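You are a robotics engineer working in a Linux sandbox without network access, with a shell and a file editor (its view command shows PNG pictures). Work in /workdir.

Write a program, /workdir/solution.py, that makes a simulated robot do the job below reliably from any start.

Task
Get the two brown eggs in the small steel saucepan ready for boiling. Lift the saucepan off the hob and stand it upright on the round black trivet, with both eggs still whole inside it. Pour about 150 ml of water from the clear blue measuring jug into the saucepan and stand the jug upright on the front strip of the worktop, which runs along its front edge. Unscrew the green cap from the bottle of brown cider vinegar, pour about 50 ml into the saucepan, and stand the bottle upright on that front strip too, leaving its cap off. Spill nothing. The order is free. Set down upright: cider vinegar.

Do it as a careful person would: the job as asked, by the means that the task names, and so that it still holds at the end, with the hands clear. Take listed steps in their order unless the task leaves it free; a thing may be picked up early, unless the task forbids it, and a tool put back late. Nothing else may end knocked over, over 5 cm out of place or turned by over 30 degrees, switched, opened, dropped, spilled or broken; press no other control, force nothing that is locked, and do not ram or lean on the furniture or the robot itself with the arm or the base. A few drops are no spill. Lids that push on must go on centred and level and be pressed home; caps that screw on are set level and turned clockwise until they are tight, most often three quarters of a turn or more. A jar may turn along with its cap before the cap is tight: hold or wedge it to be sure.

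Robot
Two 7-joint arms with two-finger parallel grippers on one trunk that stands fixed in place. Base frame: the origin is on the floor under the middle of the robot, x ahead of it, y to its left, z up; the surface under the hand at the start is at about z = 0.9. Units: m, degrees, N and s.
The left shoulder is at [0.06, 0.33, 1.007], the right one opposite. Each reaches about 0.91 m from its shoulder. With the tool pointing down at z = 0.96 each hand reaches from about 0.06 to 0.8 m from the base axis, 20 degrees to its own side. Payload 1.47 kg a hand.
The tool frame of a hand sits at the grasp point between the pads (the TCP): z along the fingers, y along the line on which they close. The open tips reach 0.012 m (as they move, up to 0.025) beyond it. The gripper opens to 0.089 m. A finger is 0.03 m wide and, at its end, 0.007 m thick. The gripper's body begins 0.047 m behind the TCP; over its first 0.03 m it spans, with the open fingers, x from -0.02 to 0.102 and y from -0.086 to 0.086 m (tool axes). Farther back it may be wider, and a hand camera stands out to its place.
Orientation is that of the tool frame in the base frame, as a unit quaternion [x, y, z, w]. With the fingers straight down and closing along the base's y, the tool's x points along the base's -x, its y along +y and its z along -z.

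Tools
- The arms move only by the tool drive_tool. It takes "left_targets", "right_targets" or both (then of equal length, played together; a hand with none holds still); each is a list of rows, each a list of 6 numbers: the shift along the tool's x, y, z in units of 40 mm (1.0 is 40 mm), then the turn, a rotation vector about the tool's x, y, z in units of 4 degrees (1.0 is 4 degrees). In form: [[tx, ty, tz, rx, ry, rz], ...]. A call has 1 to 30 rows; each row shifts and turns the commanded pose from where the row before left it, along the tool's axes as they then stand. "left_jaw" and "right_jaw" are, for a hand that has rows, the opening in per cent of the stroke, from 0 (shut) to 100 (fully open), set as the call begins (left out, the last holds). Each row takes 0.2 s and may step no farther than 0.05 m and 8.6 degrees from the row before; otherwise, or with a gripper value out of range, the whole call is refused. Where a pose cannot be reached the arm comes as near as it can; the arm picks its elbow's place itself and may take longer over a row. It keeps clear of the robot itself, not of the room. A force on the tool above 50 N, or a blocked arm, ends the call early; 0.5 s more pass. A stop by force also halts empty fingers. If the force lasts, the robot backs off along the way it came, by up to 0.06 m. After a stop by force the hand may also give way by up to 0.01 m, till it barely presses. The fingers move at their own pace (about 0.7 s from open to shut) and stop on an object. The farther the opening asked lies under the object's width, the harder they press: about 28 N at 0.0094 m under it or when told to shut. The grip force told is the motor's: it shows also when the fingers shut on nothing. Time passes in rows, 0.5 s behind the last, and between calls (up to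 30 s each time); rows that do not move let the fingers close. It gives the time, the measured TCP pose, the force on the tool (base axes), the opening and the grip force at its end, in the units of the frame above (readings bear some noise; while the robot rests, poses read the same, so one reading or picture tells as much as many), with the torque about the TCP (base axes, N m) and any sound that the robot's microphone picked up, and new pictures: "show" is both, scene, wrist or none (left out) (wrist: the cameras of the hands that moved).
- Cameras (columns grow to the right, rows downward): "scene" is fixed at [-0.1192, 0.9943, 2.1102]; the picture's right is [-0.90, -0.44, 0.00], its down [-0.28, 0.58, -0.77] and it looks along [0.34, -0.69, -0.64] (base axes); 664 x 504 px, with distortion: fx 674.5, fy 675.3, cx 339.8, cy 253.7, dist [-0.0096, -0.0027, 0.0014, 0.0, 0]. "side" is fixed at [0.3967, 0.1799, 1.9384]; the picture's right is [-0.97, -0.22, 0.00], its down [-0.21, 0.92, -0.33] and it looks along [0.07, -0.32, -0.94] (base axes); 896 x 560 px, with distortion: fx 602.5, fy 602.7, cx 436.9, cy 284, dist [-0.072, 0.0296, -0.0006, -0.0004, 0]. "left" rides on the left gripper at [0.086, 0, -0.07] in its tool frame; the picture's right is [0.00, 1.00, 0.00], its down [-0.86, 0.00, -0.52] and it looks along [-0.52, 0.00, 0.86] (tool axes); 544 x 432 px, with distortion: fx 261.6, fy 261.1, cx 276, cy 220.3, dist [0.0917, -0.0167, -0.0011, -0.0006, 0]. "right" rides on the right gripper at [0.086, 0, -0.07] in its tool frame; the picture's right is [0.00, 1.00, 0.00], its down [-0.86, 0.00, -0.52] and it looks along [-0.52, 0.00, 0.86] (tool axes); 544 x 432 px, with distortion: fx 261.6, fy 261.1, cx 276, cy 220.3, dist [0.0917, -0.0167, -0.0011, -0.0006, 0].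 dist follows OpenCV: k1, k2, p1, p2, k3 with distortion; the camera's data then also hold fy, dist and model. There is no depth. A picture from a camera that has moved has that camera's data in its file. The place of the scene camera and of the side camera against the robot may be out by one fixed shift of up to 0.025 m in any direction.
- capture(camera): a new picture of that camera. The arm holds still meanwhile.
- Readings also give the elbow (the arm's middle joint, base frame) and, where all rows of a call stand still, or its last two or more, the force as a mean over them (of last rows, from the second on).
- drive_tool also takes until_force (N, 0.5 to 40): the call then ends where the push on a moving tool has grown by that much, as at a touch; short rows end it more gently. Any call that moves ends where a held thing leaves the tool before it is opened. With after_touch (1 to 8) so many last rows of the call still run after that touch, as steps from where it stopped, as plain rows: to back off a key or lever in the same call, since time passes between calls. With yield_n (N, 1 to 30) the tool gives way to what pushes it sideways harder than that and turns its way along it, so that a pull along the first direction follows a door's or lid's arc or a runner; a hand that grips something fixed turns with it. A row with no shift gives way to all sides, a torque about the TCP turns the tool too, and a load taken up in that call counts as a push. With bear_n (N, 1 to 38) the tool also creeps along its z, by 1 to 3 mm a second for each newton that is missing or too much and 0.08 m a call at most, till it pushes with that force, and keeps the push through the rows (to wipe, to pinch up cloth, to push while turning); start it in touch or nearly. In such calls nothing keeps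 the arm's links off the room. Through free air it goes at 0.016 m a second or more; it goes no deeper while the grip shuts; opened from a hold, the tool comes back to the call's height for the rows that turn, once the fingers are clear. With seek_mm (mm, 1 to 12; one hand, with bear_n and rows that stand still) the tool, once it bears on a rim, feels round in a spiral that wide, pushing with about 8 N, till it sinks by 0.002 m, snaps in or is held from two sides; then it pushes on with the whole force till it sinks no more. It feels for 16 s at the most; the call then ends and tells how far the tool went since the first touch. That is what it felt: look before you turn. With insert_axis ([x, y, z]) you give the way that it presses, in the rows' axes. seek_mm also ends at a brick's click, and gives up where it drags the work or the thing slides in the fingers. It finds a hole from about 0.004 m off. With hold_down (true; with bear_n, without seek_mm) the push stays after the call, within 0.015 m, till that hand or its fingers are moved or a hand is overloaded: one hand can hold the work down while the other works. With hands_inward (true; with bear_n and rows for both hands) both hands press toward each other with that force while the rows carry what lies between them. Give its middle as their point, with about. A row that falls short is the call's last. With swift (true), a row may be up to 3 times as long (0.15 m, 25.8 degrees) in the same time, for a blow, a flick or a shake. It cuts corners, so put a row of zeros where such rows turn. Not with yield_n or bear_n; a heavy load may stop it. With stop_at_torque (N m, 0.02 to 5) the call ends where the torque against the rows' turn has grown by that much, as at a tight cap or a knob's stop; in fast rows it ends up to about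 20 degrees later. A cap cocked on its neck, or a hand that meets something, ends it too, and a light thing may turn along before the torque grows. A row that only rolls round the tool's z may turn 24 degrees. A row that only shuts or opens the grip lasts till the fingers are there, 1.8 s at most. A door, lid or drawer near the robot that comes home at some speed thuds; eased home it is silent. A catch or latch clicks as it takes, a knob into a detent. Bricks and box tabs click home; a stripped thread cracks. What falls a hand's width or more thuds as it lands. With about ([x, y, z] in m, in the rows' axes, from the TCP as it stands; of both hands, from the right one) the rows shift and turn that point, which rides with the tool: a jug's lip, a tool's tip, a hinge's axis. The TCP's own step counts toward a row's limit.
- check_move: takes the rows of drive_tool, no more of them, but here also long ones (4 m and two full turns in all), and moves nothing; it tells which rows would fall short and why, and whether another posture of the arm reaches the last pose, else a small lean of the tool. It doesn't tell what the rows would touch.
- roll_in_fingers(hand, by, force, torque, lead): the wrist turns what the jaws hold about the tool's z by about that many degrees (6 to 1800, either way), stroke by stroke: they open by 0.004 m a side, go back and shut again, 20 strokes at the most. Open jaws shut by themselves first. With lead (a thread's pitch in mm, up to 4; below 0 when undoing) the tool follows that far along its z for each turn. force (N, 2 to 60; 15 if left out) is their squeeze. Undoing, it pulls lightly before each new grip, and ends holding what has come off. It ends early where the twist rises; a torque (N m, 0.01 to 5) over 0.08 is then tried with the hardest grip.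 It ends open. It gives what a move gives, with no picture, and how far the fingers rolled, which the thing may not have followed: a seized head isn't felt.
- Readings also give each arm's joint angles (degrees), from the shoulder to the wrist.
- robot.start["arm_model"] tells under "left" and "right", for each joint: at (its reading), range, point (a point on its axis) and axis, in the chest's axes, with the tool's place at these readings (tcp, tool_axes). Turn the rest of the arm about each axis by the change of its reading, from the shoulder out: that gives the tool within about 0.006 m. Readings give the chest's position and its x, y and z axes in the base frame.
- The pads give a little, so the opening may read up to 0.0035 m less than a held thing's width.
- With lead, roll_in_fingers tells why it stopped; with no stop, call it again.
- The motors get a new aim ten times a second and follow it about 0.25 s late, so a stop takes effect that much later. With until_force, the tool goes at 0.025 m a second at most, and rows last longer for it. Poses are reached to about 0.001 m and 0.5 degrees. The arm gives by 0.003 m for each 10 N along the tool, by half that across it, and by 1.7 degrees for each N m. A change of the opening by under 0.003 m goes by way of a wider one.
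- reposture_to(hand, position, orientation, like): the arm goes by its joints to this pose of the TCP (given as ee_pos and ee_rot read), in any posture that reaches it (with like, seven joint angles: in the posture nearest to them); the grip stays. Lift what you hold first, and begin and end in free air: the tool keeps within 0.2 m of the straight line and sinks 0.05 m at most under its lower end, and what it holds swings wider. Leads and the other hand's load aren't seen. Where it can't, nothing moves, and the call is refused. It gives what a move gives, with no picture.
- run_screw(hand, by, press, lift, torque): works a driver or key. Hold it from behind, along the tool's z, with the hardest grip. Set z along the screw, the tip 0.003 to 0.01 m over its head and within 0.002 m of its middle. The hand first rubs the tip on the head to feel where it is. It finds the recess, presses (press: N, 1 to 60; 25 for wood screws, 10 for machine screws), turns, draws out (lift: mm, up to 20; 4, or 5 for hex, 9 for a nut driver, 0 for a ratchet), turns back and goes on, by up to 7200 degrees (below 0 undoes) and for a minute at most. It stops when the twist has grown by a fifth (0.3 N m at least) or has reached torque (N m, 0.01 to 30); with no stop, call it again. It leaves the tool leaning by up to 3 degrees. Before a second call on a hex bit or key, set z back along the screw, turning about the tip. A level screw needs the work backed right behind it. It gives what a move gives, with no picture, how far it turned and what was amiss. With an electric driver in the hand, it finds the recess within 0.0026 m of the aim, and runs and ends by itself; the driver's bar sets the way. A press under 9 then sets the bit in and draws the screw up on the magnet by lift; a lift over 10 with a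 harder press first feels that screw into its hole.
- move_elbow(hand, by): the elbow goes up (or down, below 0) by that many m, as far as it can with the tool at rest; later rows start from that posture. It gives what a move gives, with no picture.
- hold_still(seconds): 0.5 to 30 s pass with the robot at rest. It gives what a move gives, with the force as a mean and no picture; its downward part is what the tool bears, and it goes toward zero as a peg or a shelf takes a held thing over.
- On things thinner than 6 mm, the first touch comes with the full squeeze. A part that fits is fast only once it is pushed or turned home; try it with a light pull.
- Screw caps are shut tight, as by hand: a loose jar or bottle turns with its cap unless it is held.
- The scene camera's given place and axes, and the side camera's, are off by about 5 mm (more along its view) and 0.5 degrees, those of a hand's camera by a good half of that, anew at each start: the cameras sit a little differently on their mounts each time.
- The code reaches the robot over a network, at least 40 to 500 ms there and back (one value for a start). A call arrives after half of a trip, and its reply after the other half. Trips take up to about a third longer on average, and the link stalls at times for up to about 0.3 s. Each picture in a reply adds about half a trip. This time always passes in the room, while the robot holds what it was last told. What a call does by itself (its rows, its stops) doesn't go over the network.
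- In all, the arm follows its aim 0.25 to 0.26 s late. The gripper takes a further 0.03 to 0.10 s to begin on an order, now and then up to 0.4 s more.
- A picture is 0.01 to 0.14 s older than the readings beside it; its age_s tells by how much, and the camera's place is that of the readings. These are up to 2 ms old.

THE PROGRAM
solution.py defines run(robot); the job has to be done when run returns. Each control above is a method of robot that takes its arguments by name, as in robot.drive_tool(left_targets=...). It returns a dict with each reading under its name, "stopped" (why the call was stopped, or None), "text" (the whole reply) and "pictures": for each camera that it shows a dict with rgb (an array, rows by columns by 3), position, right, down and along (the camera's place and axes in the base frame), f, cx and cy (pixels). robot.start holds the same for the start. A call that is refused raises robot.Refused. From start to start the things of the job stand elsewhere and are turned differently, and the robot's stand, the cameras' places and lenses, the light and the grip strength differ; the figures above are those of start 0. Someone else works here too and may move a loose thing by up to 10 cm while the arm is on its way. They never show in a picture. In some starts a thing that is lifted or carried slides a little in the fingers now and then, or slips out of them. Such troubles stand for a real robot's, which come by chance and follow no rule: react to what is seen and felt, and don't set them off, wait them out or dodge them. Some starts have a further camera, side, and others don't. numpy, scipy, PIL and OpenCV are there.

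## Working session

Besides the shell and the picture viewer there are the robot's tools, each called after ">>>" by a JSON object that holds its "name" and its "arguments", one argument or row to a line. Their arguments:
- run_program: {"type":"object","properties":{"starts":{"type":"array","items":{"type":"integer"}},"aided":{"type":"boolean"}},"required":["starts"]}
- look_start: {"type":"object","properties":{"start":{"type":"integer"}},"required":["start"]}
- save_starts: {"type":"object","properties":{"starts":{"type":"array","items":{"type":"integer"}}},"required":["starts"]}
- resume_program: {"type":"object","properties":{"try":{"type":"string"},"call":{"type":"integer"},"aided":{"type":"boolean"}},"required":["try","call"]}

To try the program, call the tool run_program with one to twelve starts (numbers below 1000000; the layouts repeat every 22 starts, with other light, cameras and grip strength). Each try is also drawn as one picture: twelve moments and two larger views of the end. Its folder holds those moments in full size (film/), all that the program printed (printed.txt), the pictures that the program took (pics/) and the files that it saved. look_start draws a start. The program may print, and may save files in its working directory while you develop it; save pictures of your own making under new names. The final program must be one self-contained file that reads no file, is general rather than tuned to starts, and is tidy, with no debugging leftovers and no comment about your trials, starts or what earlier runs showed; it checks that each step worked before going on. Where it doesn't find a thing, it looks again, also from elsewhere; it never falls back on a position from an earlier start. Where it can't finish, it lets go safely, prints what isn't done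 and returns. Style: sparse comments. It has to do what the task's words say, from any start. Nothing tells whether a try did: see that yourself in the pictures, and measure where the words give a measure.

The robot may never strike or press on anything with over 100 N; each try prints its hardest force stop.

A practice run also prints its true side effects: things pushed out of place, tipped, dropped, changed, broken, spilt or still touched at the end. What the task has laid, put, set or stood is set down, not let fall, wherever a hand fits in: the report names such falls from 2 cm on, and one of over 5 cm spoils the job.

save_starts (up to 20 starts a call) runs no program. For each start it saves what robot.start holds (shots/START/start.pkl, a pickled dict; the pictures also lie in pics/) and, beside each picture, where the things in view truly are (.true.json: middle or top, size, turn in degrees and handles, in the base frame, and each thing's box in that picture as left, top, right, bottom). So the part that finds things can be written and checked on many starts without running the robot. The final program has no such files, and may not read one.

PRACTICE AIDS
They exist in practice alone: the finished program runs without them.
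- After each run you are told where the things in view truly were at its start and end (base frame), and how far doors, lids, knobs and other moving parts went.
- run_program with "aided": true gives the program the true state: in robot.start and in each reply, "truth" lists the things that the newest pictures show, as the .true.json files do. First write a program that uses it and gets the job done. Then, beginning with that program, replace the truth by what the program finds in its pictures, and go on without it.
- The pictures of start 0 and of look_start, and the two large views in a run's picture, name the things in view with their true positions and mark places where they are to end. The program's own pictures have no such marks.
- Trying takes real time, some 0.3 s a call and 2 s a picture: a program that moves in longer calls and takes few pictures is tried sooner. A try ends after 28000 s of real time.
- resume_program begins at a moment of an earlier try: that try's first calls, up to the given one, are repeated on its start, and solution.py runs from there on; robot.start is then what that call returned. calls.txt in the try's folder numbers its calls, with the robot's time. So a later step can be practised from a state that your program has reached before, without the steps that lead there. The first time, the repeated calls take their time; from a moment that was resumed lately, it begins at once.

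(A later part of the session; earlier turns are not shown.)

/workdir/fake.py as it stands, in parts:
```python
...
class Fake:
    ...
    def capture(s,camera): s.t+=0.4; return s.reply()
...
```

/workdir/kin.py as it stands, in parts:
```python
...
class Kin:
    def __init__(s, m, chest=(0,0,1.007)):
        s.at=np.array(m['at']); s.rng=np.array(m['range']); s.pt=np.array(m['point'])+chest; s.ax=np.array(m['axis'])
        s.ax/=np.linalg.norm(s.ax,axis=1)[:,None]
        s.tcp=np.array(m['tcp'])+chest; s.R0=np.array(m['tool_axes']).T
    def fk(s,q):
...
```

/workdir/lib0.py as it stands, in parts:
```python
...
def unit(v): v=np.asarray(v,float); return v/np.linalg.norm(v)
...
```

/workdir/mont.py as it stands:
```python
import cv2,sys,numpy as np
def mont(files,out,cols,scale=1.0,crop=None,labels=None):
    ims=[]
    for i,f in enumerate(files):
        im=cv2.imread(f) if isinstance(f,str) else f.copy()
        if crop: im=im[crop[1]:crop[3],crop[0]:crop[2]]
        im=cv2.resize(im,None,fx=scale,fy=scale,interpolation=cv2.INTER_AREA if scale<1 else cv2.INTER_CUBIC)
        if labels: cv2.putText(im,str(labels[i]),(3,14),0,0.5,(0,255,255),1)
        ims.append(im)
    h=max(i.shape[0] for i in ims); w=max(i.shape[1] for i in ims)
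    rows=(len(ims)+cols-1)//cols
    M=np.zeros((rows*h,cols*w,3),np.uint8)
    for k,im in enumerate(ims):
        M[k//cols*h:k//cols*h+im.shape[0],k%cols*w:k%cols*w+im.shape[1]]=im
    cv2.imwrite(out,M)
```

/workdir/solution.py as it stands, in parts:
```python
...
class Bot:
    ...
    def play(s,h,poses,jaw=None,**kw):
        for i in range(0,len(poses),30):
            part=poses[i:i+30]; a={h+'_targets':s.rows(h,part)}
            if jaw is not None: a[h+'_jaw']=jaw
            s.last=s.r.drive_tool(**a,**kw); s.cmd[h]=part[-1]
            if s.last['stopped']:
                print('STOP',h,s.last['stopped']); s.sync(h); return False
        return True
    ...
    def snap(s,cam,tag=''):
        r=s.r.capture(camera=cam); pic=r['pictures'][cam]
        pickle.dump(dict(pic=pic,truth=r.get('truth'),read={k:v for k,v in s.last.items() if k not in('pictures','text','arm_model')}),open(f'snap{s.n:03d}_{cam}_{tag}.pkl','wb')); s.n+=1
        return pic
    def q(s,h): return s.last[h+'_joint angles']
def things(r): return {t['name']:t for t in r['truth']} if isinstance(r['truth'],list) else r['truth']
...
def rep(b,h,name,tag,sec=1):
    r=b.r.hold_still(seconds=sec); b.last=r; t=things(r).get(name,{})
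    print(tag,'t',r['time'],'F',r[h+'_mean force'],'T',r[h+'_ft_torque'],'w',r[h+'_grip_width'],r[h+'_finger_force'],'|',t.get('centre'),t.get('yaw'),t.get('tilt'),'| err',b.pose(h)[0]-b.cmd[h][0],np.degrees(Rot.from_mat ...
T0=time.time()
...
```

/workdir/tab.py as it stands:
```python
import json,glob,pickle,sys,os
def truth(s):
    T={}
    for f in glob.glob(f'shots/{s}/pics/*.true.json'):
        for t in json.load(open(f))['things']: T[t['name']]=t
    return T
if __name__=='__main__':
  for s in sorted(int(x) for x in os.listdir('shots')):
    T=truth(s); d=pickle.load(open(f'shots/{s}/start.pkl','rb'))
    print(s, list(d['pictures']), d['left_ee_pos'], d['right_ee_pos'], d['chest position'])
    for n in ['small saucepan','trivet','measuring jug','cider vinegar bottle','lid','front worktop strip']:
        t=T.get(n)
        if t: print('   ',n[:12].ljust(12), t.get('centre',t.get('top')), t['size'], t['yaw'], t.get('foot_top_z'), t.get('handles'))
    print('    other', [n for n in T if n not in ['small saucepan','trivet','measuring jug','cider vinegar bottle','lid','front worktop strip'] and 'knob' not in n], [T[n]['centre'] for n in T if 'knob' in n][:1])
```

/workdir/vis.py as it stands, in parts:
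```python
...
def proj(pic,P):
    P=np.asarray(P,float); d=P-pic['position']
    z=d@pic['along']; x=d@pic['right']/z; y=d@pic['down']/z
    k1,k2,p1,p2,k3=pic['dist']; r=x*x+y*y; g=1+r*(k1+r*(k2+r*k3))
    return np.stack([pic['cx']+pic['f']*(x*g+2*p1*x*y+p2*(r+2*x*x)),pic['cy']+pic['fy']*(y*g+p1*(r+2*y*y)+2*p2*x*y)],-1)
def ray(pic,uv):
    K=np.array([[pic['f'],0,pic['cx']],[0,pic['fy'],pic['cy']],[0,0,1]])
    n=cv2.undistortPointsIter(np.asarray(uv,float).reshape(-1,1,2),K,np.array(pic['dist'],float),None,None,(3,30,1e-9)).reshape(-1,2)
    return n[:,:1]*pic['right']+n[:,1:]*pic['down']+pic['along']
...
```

View /workdir/v/a.png

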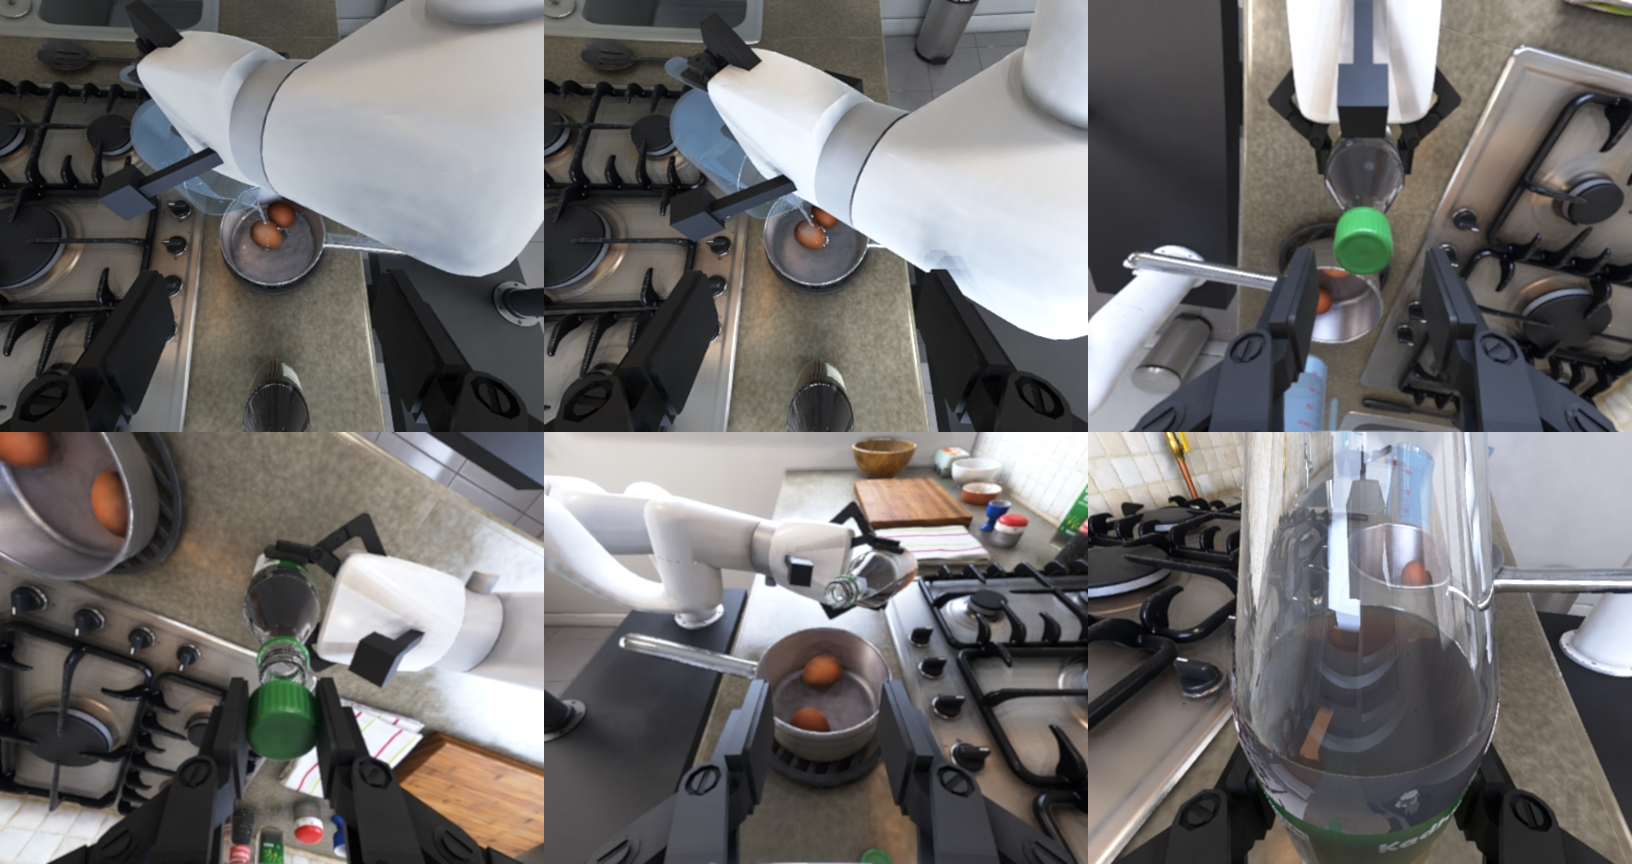

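View /workdir/runs/005_start22/film.png

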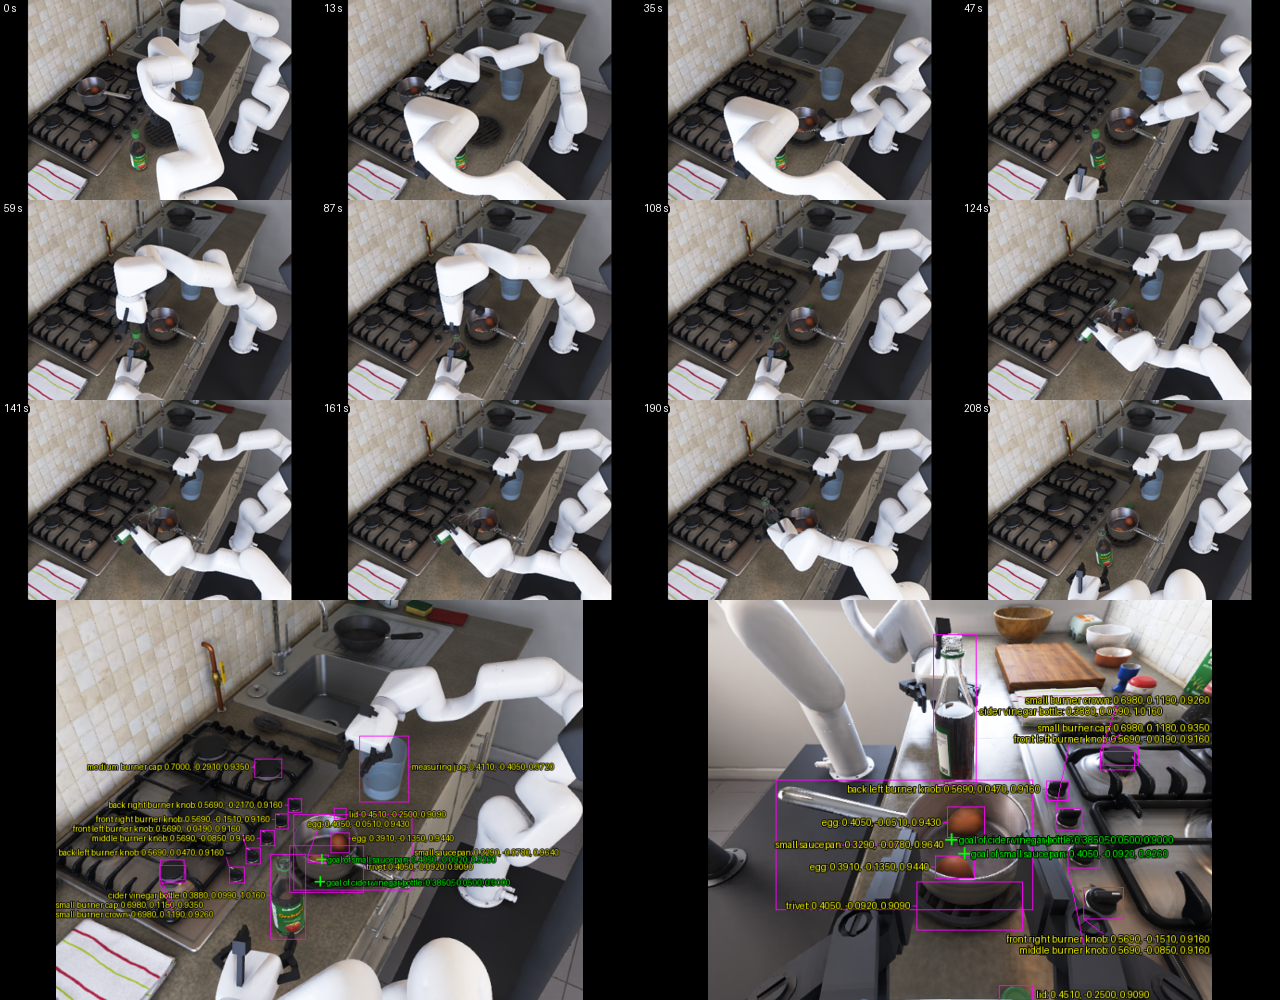

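```bash
cd /workdir; python3 -c "
from vis import *
from mont import mont
from tab import truth
ims=[]
for s in (0,5,4,6,8,2):
    p=pickle.load(open(f'shots/{s}/start.pkl','rb'))['pictures']['scene']; t=truth(s)['front worktop strip']['top']; E=t[0]-.11; Y=t[1]-.05
    im=p['rgb'][...,::-1].copy()
    def L(a,b,c): 
        P=np.linspace(a,b,40)+[E,Y,0]; P=P[(P-p['position'])@p['along']>0.1]; uv=proj(p,P); uv=uv[(abs(uv)<2000).all(1)]; cv2.polylines(im,[uv.astype(np.int32)],False,c,1)
    x0,z0,w=0.17,1.60,0.45
    L([x0,-w,z0],[x0,w,z0],(0,0,255)); L([x0,w,z0],[.7,w,z0],(0,0,255)); L([x0,-w,z0],[.7,-w,z0],(0,0,255))
    L([0,-1,.9],[0,1,.9],(0,255,0)); L([.24,-.4,.9],[.24,.4,.9],(0,255,0)); L([.36,-.35,.95],[.36,.35,.95],(0,255,255)); L([.78,-1,.9],[.78,1,.9],(0,255,0))
    ims.append(im)
mont(ims,'v/a.png',3,1.0)"
```

```text
(no output)
```

View /workdir/v/a.png

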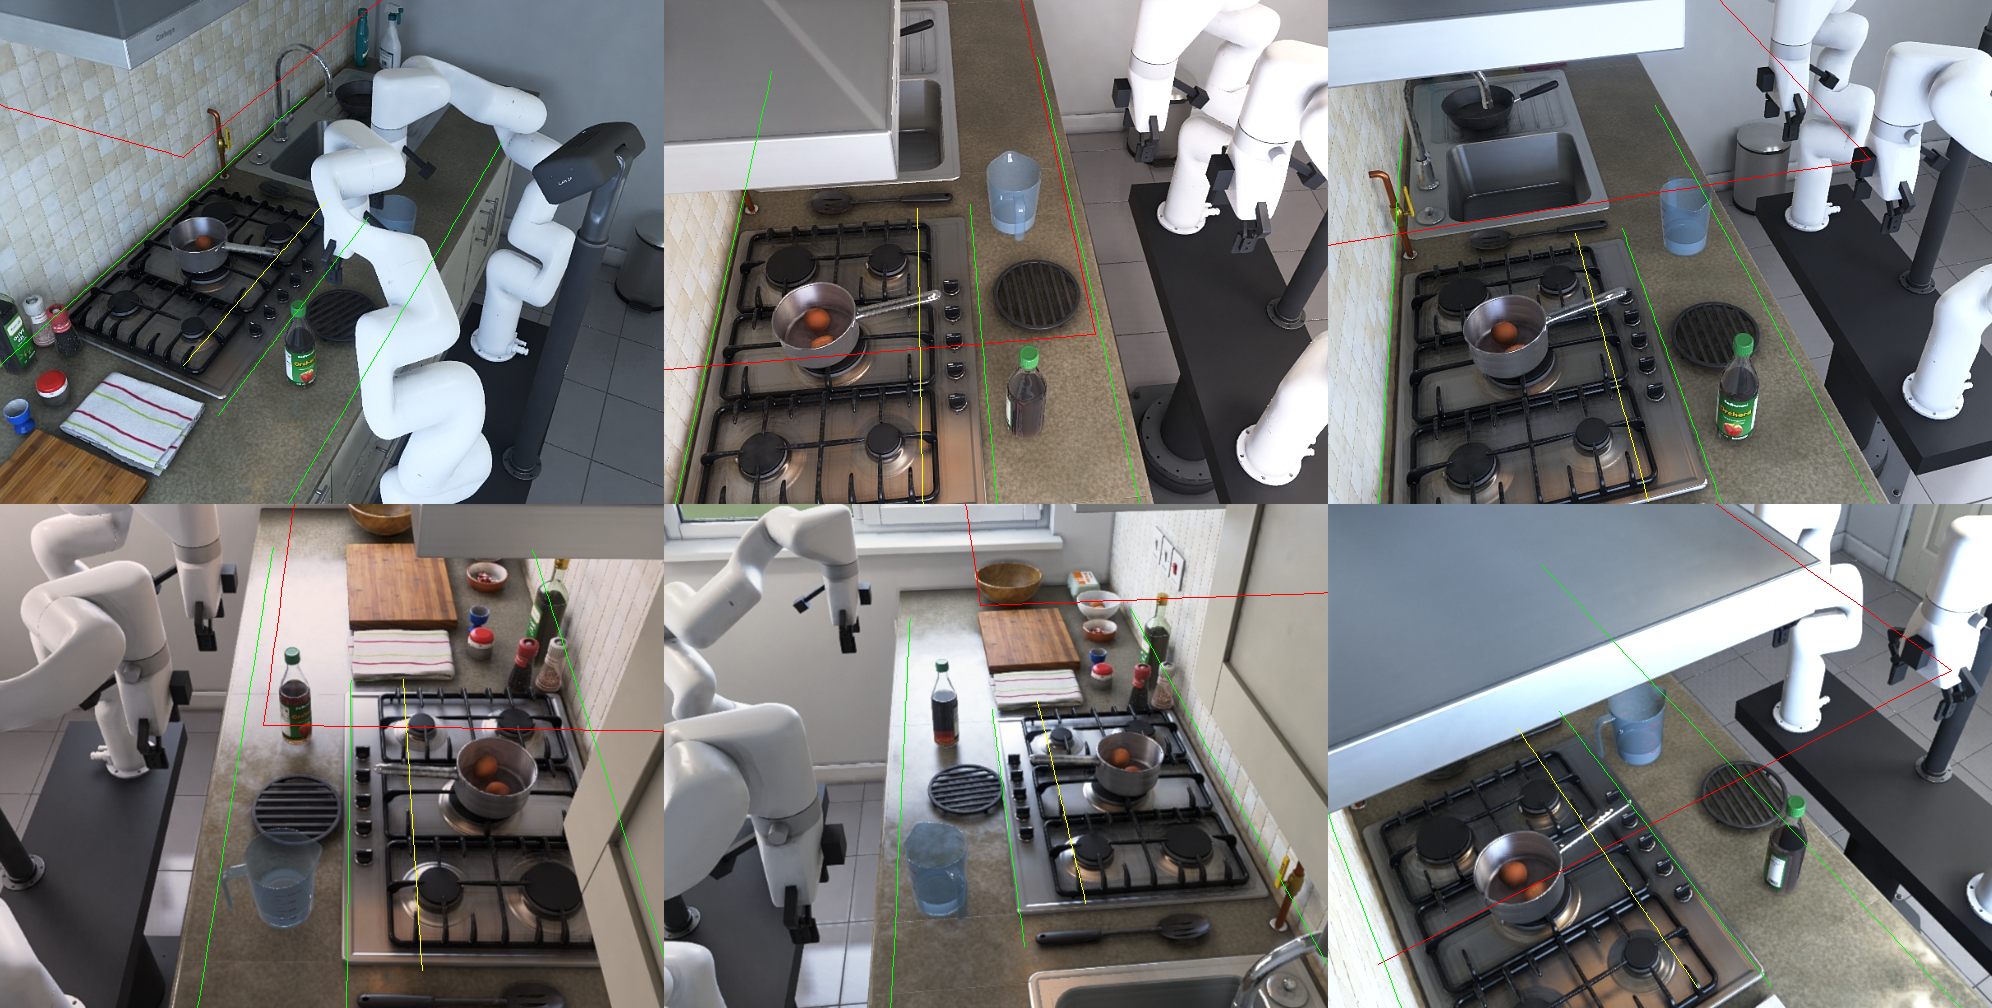

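```bash
cd /workdir; python3 -c "
from vis import *
from tab import truth
A=np.zeros((3,3));B=np.zeros(3)
for s,uv in ((0,(131,69)),(5,(891-664,176)),(4,(1684-1328,47)),(2,(1830-1328,592-504))):
    p=pickle.load(open(f'shots/{s}/start.pkl','rb'))['pictures']['scene']; t=truth(s)['front worktop strip']['top']; E=t[0]-.11; Y=t[1]-.05
    d=unit(ray(p,[uv])[0]); o=p['position']-[E,Y,0]; M=np.eye(3)-np.outer(d,d); A+=M;B+=M@o
print(np.linalg.solve(A,B))
for s in (0,1,2,4,5,10,11,14):
    p=pickle.load(open(f'shots/{s}/start.pkl','rb'))['pictures']['right']; t=truth(s)['front worktop strip']['top']; E=t[0]-.11
    xs=np.arange(-.06,.03,.002); P=np.array([[[E+x,y,.9] for y in p['position'][1]+np.arange(-.15,.1,.005)] for x in xs]); uv=proj(p,P).astype(np.float32)
    g=cv2.remap(p['rgb'],uv[...,0],uv[...,1],1).astype(float); m=np.median(g,1); d=np.linalg.norm(np.diff(m,axis=0),axis=1); print(s,xs[np.argsort(-d)[:4]].round(3))
"
```

```text
[0.3076 0.3819 1.6939]
0 [-0.02  -0.022 -0.024 -0.018]
1 [-0.022 -0.024 -0.03  -0.026]
2 [-0.038 -0.032 -0.048 -0.028]
4 [-0.028 -0.022 -0.018 -0.03 ]
5 [-0.032 -0.03  -0.026 -0.024]
10 [-0.026 -0.028 -0.024 -0.022]
11 [-0.036 -0.018 -0.044 -0.04 ]
14 [-0.03  -0.06  -0.032 -0.034]
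```

```bash
cd /workdir
mkdir -p src; cat > src/core.py <<'E'
"""Uncap the vinegar, stand the saucepan on the trivet, then add water and vinegar by weight."""
from collections import namedtuple
from itertools import product

import cv2
import numpy as np
from scipy.spatial.transform import Rotation

UP = np.array([0.0, 0.0, 1.0])
HANDS = ("right", "left")
OTHER = {"right": "left", "left": "right"}

# Heights in m. Depths are counted from the worktop's front edge.
WORKTOP = 0.9
TRIVET_TOP = WORKTOP + 0.018
HOB_TOP = WORKTOP + 0.05
CLEAR_HEIGHT = WORKTOP + 0.32
STRIP_MIDDLE = 0.13
LEDGES = ((0.0, WORKTOP), (0.29, WORKTOP + 0.03), (0.345, HOB_TOP + 0.003), (0.72, 2.5))
OVERHANGS = ((0.31, 1.66), (0.46, 1.42))

TRIVET_RADIUS = 0.09
PAN_RADIUS, PAN_HEIGHT, PAN_LENGTH = 0.075, 0.078, 0.231
JUG_RADIUS, JUG_FOOT, JUG_HEIGHT, JUG_SPOUT = 0.06, 0.049, 0.145, 0.072
BOTTLE_PROFILE = ((0.0, 0.033), (0.14, 0.033), (0.2, 0.015), (0.233, 0.014))
BOTTLE_RADIUS, BOTTLE_HEIGHT = 0.033, 0.233
CAP_RADIUS, CAP_HEIGHT, CAP_TOP = 0.016, 0.018, 0.236


class Trouble(Exception):
    """A step did not go as planned."""


# ---------------------------------------------------------------- geometry

def way(heading):
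    a = np.radians(heading)
    return np.stack([np.cos(a), np.sin(a), np.zeros_like(a)], -1)


def bearing(v):
    return float(np.degrees(np.arctan2(v[1], v[0])))


def wrap(degrees):
    return (degrees + 180) % 360 - 180


def shift(x=0.0, y=0.0, z=0.0):
    pose = np.eye(4)
    pose[:3, 3] = x, y, z
    return pose


def turn(axis, degrees):
    c, s = np.cos(np.radians(degrees)), np.sin(np.radians(degrees))
    i, j = {"x": (1, 2), "y": (2, 0), "z": (0, 1)}[axis]
    pose = np.eye(4)
    pose[i, i], pose[i, j], pose[j, i], pose[j, j] = c, -s, s, c
    return pose


def standing(xy, z, yaw=0.0):
    return shift(xy[0], xy[1], z) @ turn("z", yaw)


def yaw_of(pose):
    return bearing(pose[:3, 0])


def pointing(heading, pitch):
    """Tool axes with the fingers along the heading, pitched down, and the camera uppermost."""
    return turn("z", heading) @ turn("y", 90 + pitch) @ turn("z", 180)


def raised(pose, by):
    return shift(z=by) @ pose


def at_height(pose, z):
    return raised(pose, z - pose[2, 3])


def carried(pose, points):
    return points @ np.swapaxes(pose[..., :3, :3], -1, -2) + pose[..., None, :3, 3]


def rotation_vectors(matrices):
    m = matrices
    v = np.stack([m[..., 2, 1] - m[..., 1, 2], m[..., 0, 2] - m[..., 2, 0], m[..., 1, 0] - m[..., 0, 1]], -1) / 2
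    sine = np.linalg.norm(v, axis=-1, keepdims=True)
    cosine = (np.trace(m, axis1=-2, axis2=-1)[..., None] - 1) / 2
    return v * np.arctan2(sine, cosine) / np.maximum(sine, 1e-12)


def difference(a, b):
    """Shift and rotation vector, in base axes, that take the poses a to b."""
    return b[..., :3, 3] - a[..., :3, 3], rotation_vectors(b[..., :3, :3] @ np.swapaxes(a[..., :3, :3], -1, -2))


def apart(a, b):
    move, spin = difference(a, b)
    return np.linalg.norm(move, axis=-1), np.degrees(np.linalg.norm(spin, axis=-1))


def between(a, b, part):
    move, spin = difference(a, b)
    pose = a.copy()
    pose[..., :3, 3] += move * part
    pose[..., :3, :3] = Rotation.from_rotvec(spin * part).as_matrix() @ a[..., :3, :3]
    return pose


def ring(radius, z, count=16):
    return way(np.arange(count) * 360 / count) * radius + UP * z


def lathe(profile, levels):
    heights, radii = np.transpose(profile)
    return np.vstack([ring(np.interp(z, heights, radii), z) for z in np.linspace(0, heights[-1], levels)])


def pan_handle(reach):
    """Points on the middle line of the saucepan's handle, which lies along the pan's x."""
    reach = np.asarray(reach, float)
    return np.stack([reach, 0 * reach, 0.06 + 0.15 * (reach - 0.078)], -1)


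# ---------------------------------------------------------------- the arms and the room

# Spheres (x, y, z, radius) in the tool frame; the last two are the fingers.
HAND_SPHERES = np.array([
    [0, 0, -0.247, 0.055], [0, 0, -0.19, 0.048], [0, 0, -0.14, 0.048], [0.012, 0, -0.09, 0.046],
    [0.086, 0, -0.07, 0.024], [0, 0.055, -0.064, 0.028], [0, -0.055, -0.064, 0.028],
    [0, 0.035, -0.012, 0.024], [0, -0.035, -0.012, 0.024]])
ARM_RADII = np.r_[0.07, 0.065, 0.075, 0.06, 0.06, 0.07, 0.068, HAND_SPHERES[:, 3]]
FIRST_WRIST_SPHERE = 5
POSTURE_SEEDS = np.array([[a, -25, b, 110, c, d, 0] for a, b in ((-20, 30), (20, 0), (60, -35), (95, -75))
                          for c, d in ((0, 85), (0, -35), (90, 60), (-90, 60))], float)


class Arm:
    """Kinematics of one arm, for many postures at once."""

    def __init__(self, model, start):
        chest, axes = np.array(start["chest position"]), np.array(start["chest axes"])
        self.at = np.array(model["at"])
        self.low, self.high = np.transpose(model["range"])
        self.points = chest + np.array(model["point"]) @ axes
        self.axes = np.array(model["axis"]) @ axes
        self.axes /= np.linalg.norm(self.axes, axis=1, keepdims=True)
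        self.skews = np.cross(np.eye(3)[None], self.axes[:, None])
        self.tool = shift(*(chest + np.array(model["tcp"]) @ axes))
        self.tool[:3, :3] = (np.array(model["tool_axes"]) @ axes).T
        self.shoulder = self.points[0]

    def forward(self, q):
        angles = np.radians(q - self.at)[..., None, None]
        pose = np.tile(np.eye(4), (len(q), 1, 1))
        rotation, offset = pose[:, :3, :3], pose[:, :3, 3]
        points, axes = [], []
        for i, skew in enumerate(self.skews):
            points.append(rotation @ self.points[i] + offset)
            axes.append(rotation @ self.axes[i])
            rotation = rotation @ (np.eye(3) + np.sin(angles[:, i]) * skew + (1 - np.cos(angles[:, i])) * (skew @ skew))
            offset = points[-1] - rotation @ self.points[i]
        pose[:, :3, :3], pose[:, :3, 3] = rotation, offset
        return pose @ self.tool, np.stack(points, 1), np.stack(axes, 1)

    def solve(self, goals, q, rounds):
        """Least joint motion toward the goals, as the controller makes it; also gives what is left."""
        for remaining in range(rounds, -1, -1):
            tool, points, axes = self.forward(q)
            move, spin = difference(tool, goals)
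            error = np.hstack([move, 0.3 * spin])
            if not remaining:
                return q, np.linalg.norm(error, axis=1)
            jacobian = np.concatenate([np.cross(axes, tool[:, None, :3, 3] - points), 0.3 * axes], 2)
            normal = np.swapaxes(jacobian, 1, 2) @ jacobian + 1e-4 * np.eye(6)
            step = (jacobian @ np.linalg.solve(normal, error[..., None]))[..., 0]
            q = q + np.degrees(step * np.minimum(1, 0.5 / (np.abs(step).max(1, keepdims=True) + 1e-9)))

    def spheres(self, q):
        tool, points, axes = self.forward(q)
        shoulder, elbow, wrist = points[:, 1], points[:, 3], points[:, 4]
        back = axes[:, 4] * np.sign(np.sum(axes[:, 4] * (elbow - wrist), 1, keepdims=True))
        links = [shoulder, (shoulder + points[:, 2]) / 2, elbow, wrist + 0.26 * back, wrist + 0.17 * back,
                 wrist + 0.08 * back, wrist]
        return np.concatenate([np.stack(links, 1), carried(tool, HAND_SPHERES[:, :3])], 1), tool


class Room:
    """What has been found so far: the worktop's edge and a pose for each thing, at its foot.

    The saucepan's and the jug's x axes point along their handles.
    """

    def __init__(self):
        self.edge = None
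        self.things = {}

    def posts(self, skip=()):
        """The things as upright cylinders (x, y, radius, top)."""
        shapes = {
            "trivet": [(0, TRIVET_RADIUS, TRIVET_TOP - WORKTOP)],
            "pan": [(0, PAN_RADIUS, PAN_HEIGHT)] + [(r, 0.013, 0.092) for r in np.arange(0.085, 0.225, 0.015)],
            "jug": [(0, JUG_RADIUS, JUG_HEIGHT), (0.07, 0.014, 0.138), (0.089, 0.014, 0.138), (-0.047, 0.025, JUG_HEIGHT)],
            "bottle": [(0, BOTTLE_RADIUS, 0.17), (0, 0.02, CAP_TOP)],
            "cap": [(0, CAP_RADIUS, CAP_HEIGHT)]}
        posts = [(*(pose[:2, 3] + x * pose[:2, 0]), radius, pose[2, 3] + top)
                 for name, pose in self.things.items() if name not in skip for x, radius, top in shapes[name]]
        return np.array(posts or [(9.0, 9.0, 0.0, 0.0)])

    def gap_to_things(self, points, skip=()):
        posts = self.posts(skip)
        out = np.hypot(points[..., :1] - posts[:, 0], points[..., 1:2] - posts[:, 1]) - posts[:, 2]
        return np.hypot(np.maximum(out, 0), np.maximum(points[..., 2:] - posts[:, 3], 0)).min(-1)

    def gap_to_furniture(self, points):
        x, z = points[..., 0], points[..., 2]
        if self.edge is None:
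            return np.hypot(np.maximum(0.2 - x, 0), np.maximum(z - WORKTOP - CAP_TOP, 0))
        gaps = [np.hypot(np.maximum(self.edge + d - x, 0), np.maximum(z - top, 0)) for d, top in LEDGES]
        gaps += [np.hypot(np.maximum(self.edge + d - x, 0), np.maximum(under - z, 0)) for d, under in OVERHANGS]
        return np.min(gaps, 0)

    def lift_needed(self, points, skip, margin):
        """How far each set of points must rise to pass over all that stands there."""
        posts = self.posts(skip)
        out = np.hypot(points[..., :1] - posts[:, 0], points[..., 1:2] - posts[:, 1]) - posts[:, 2]
        floor = (posts[:, 3] - 4 * np.maximum(out - 0.012, 0)).max(-1)
        for depth, top in LEDGES[:3]:
            floor = np.maximum(floor, top - 4 * np.maximum(self.edge + depth - 0.012 - points[..., 0], 0) * (depth > 0))
        return (floor + margin - points[..., 2]).max(-1)


def gap_to_robot(points, shoulder):
    """Clearance from the camera mast, its head and the arm's own column."""
    x, y, z = np.moveaxis(points, -1, 0)
    mast = np.hypot(x + 0.13, y) - 0.05
    head = np.linalg.norm(np.maximum([x - 0.06, np.abs(y) - 0.13, 1.52 - z], 0), axis=0)
    column = np.hypot(np.hypot(x - shoulder[0], y - shoulder[1]), np.maximum(z - shoulder[2], 0)) - 0.07
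    column[..., :FIRST_WRIST_SPHERE] = 1.0
    return np.minimum(np.minimum(mast, head), column)


# An option for the planner: key poses of the tool, a cost of its own and whatever describes it.
Option = namedtuple("Option", "route cost choice")
Plan = namedtuple("Plan", "cost hand option posture")


class Planner:
    """Rehearses routes on the arm model and ranks them by clearance and by ease for the joints."""

    def __init__(self, body, room):
        self.body, self.room = body, room

    def strain(self, hand, q, skip, load=None):
        arm, other = self.body.arms[hand], OTHER[hand]
        spheres, tool = arm.spheres(q)
        partner = self.body.arms[other].spheres(self.body.joints(other)[None])[0][0]
        to_partner = (np.linalg.norm(spheres[:, :, None] - partner, axis=-1) - ARM_RADII).min(-1)
        to_furniture = self.room.gap_to_furniture(spheres)
        to_furniture[:, -2:] += 0.03
        gap = np.min([to_furniture, to_partner, self.room.gap_to_things(spheres, skip),
                      gap_to_robot(spheres, arm.shoulder) + 0.01], 0)
        gap = (gap - ARM_RADII).min(1)
        if load is not None:
            gap = np.minimum(gap, self.room.gap_to_things(carried(tool, load), skip).min(1) + 0.003)
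        slack = np.minimum(q - arm.low, arm.high - q).min(1)
        bend = q[:, 3] - 24
        strain = (6 * np.exp(-gap / 0.015) + 6 * np.exp(-slack / 10) + 4 * np.exp(-bend / 12)
                  + 4 * np.exp(-(spheres[:, 2, 2] - 0.98) / 0.05))
        return np.where((gap > 0.004) & (slack > 4) & (bend > 4), strain, np.inf)

    def entries(self, hand, poses, skip):
        """Postures for each first pose, with the strain of going there by the joints."""
        arm, now = self.body.arms[hand], self.body.joints(hand)
        unique, inverse = np.unique(poses.round(5), axis=0, return_inverse=True)
        seeds = np.vstack([now, POSTURE_SEEDS])
        q, left = arm.solve(np.repeat(unique, len(seeds), 0), np.tile(seeds, (len(unique), 1)), 25)
        q = wrap(q)
        strain = np.where(left < 0.001, 0.0, np.inf)
        for part in np.linspace(1, 0.1, 10):
            alive = np.isfinite(strain)
            strain[alive] = np.maximum(strain[alive], self.strain(hand, now + (q[alive] - now) * part, skip))
        strain += np.abs(q - now).max(1) / 300
        slots = inverse.reshape(-1, 1) * len(seeds) + np.arange(len(seeds))
        return np.repeat(np.arange(len(poses)), len(seeds)), q[slots.ravel()], strain[slots.ravel()]

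    def rank(self, hand, options, skip=(), load=None, carry=(0, 99), enter=True):
        """Plans, best first. With enter, the arm may take any posture at the route's first pose.

        load: points in the tool frame, one set per option, held between the route's poses in carry.
        """
        if not options:
            return []
        arm = self.body.arms[hand]
        routes = np.array([option.route if enter else [self.body.pose(hand), *option.route] for option in options])
        if enter:
            index, q, extra = self.entries(hand, routes[:, 0], ())
        else:
            index, extra = np.arange(len(options)), np.zeros(len(options))
            q = np.tile(self.body.joints(hand), (len(options), 1))
        first, worst, jerk = q, np.zeros(len(q)), np.zeros(len(q))
        for leg in range(routes.shape[1] - 1):
            length, angle = apart(routes[:, leg], routes[:, leg + 1])
            steps = int(np.ceil(max(length.max() / 0.04, angle.max() / 10, 1)))
            span = np.maximum(np.maximum(length / 0.04, angle / 10) / steps, 0.25)
            for step in range(1, steps + 1):
                alive = np.isfinite(worst + extra)
                index, q, first, worst, jerk, extra = (a[alive] for a in (index, q, first, worst, jerk, extra))
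                if not len(index):
                    return []
                before = q
                q, left = arm.solve(between(routes[:, leg], routes[:, leg + 1], step / steps)[index], q, 3)
                held = np.array(load)[index] if load is not None and carry[0] <= leg < carry[1] else None
                worst = np.maximum(worst, np.where(left < 0.002, self.strain(hand, q, skip, held), np.inf))
                jerk = np.maximum(jerk, np.abs(q - before).max(1) / span[index])
        costs = worst + 0.5 * extra + (jerk / 25) ** 2 + np.array([option.cost for option in options])[index]
        return [Plan(costs[i], hand, options[index[i]], first[i]) for i in np.argsort(costs)[:12] if np.isfinite(costs[i])]


# ---------------------------------------------------------------- motion

class Body:
    """The robot's controls, in terms of tool poses."""

    def __init__(self, robot):
        self.robot, self.reading = robot, robot.start
        self.arms = {hand: Arm(robot.start["arm_model"][hand], robot.start) for hand in HANDS}

    def pose(self, hand):
        pose = shift(*self.reading[hand + "_ee_pos"])
        pose[:3, :3] = Rotation.from_quat(self.reading[hand + "_ee_rot"]).as_matrix()
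        return pose

    def joints(self, hand):
        return np.array(self.reading[hand + "_joint angles"], float)

    def width(self, hand):
        return self.reading[hand + "_grip_width"]

    def call(self, control, **arguments):
        self.reading = getattr(self.robot, control)(**arguments)
        return self.reading

    def picture(self, camera):
        return self.robot.capture(camera=camera)["pictures"][camera]

    def weigh(self, hand, seconds):
        return -self.call("hold_still", seconds=seconds)[hand + "_mean force"][2]

    def jaw(self, hand, opening, **options):
        self.call("drive_tool", **{hand + "_targets": [[0.0] * 6], hand + "_jaw": opening}, **options)
        return self.width(hand)

    def follow(self, hand, route, step=0.04, swing=7.5, gentle=False, jaw=None, **options):
        """Goes through the poses at no more than step m and swing degrees a row; tells why it stopped early."""
        keys = np.array([self.pose(hand), *route])
        length, angle = apart(keys[:-1], keys[1:])
        marks = np.r_[0, np.cumsum(np.maximum(np.maximum(length / step, angle / swing), 1e-6))]
        ramp = min(4, marks[-1]) if gentle else 0
        count = max(int(np.ceil(marks[-1] + ramp)), 1)
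        beats = np.arange(count) + 0.5
        pace = np.minimum(np.minimum(beats, count - beats) / max(ramp, 0.5), 1)
        poses = []
        for mark in np.cumsum(pace) / pace.sum() * marks[-1]:
            leg = min(np.searchsorted(marks, mark) - 1, len(route) - 1)
            poses.append(between(keys[leg], keys[leg + 1], (mark - marks[leg]) / (marks[leg + 1] - marks[leg])))
        if jaw is not None:
            options[hand + "_jaw"] = jaw
        last = keys[0]
        for begin in range(0, count, 30):
            rows = []
            for pose in poses[begin:begin + 30]:
                move, spin = difference(last, pose)
                rows.append(np.r_[move @ last[:3, :3] / 0.04, np.degrees(spin @ last[:3, :3]) / 4].tolist())
                last = pose
            stopped = self.call("drive_tool", **{hand + "_targets": rows}, **options)["stopped"]
            if stopped:
                return stopped
            off, twist = apart(self.pose(hand), last)
            if off > 0.012 or twist > 4:
                return "the arm fell short"
        return None

    def go(self, hand, *route, **options):
        stopped = self.follow(hand, route, **options)
        if stopped:
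            raise Trouble(f"{hand} hand: {stopped}")

    def go_exactly(self, hand, pose, **options):
        self.go(hand, pose, **options)
        off, twist = apart(self.pose(hand), pose)
        if off > 0.0015 or twist > 0.7:
            self.go(hand, pose)

    def enter(self, plans):
        """Takes the posture of the best plan that the robot accepts, and returns that plan."""
        for plan in plans:
            pose = plan.option.route[0]
            try:
                self.call("reposture_to", hand=plan.hand, position=pose[:3, 3].tolist(),
                          orientation=Rotation.from_matrix(pose[:3, :3]).as_quat().tolist(), like=plan.posture.tolist())
            except self.robot.Refused:
                continue
            if self.reading["stopped"] or apart(self.pose(plan.hand), pose)[0] > 0.015:
                raise Trouble(f"{plan.hand} arm did not get to its posture")
            return plan
        raise Trouble("no clear way for the arm")
E
cat > t3.py <<'E'
import numpy as np
def retained(inside,lip,tilts,lo,hi,res=0.001):
    g=np.mgrid[lo[0]:hi[0]:res,lo[1]:hi[1]:res,lo[2]+res/2:hi[2]:res].reshape(3,-1).T; g=g[inside(g)]
    out=[]
    for t in np.radians(tilts):
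        up=np.array([-np.sin(t),0,np.cos(t)]); out.append(((g-lip)@up<0).sum()*res**3*1e6)
    return g,np.array(out)
prof=np.array([(0,.0305),(.14,.0305),(.155,.027),(.2,.0105),(.233,.0095)])
T=np.arange(66,92,2.)
g,v=retained(lambda g:(np.hypot(g[:,0],g[:,1])<np.interp(g[:,2],*prof.T))&(g[:,2]>.005),np.array([.0095,0,.233]),T,(-.035,-.035,0),(.035,.035,.233))
print('total',len(g)/1e3,'fill',(g[:,2]<.137).sum()/1e3); print(dict(zip(T,v.round())))
T=np.arange(56,82,2.)
g,v=retained(lambda g:(np.hypot(g[:,0],g[:,1])<np.interp(g[:,2],[0,.145],[.048,.058]))&(g[:,2]>.003),np.array([.070,0,.145]),T,(-.06,-.06,0),(.06,.06,.145),0.0015)
print(dict(zip(T,v.round())))
E
python3 t3.py | sed 's/np.float64//g'
```

```text
total 498.252 fill 387.156
{(66.0): (490.0), (68.0): (486.0), (70.0): (479.0), (72.0): (471.0), (74.0): (460.0), (76.0): (444.0), (78.0): (422.0), (80.0): (391.0), (82.0): (347.0), (84.0): (298.0), (86.0): (247.0), (88.0): (194.0), (90.0): (144.0)}
{(56.0): (342.0), (58.0): (297.0), (60.0): (254.0), (62.0): (214.0), (64.0): (177.0), (66.0): (142.0), (68.0): (111.0), (70.0): (82.0), (72.0): (58.0), (74.0): (37.0), (76.0): (20.0), (78.0): (7.0), (80.0): (1.0)}
```

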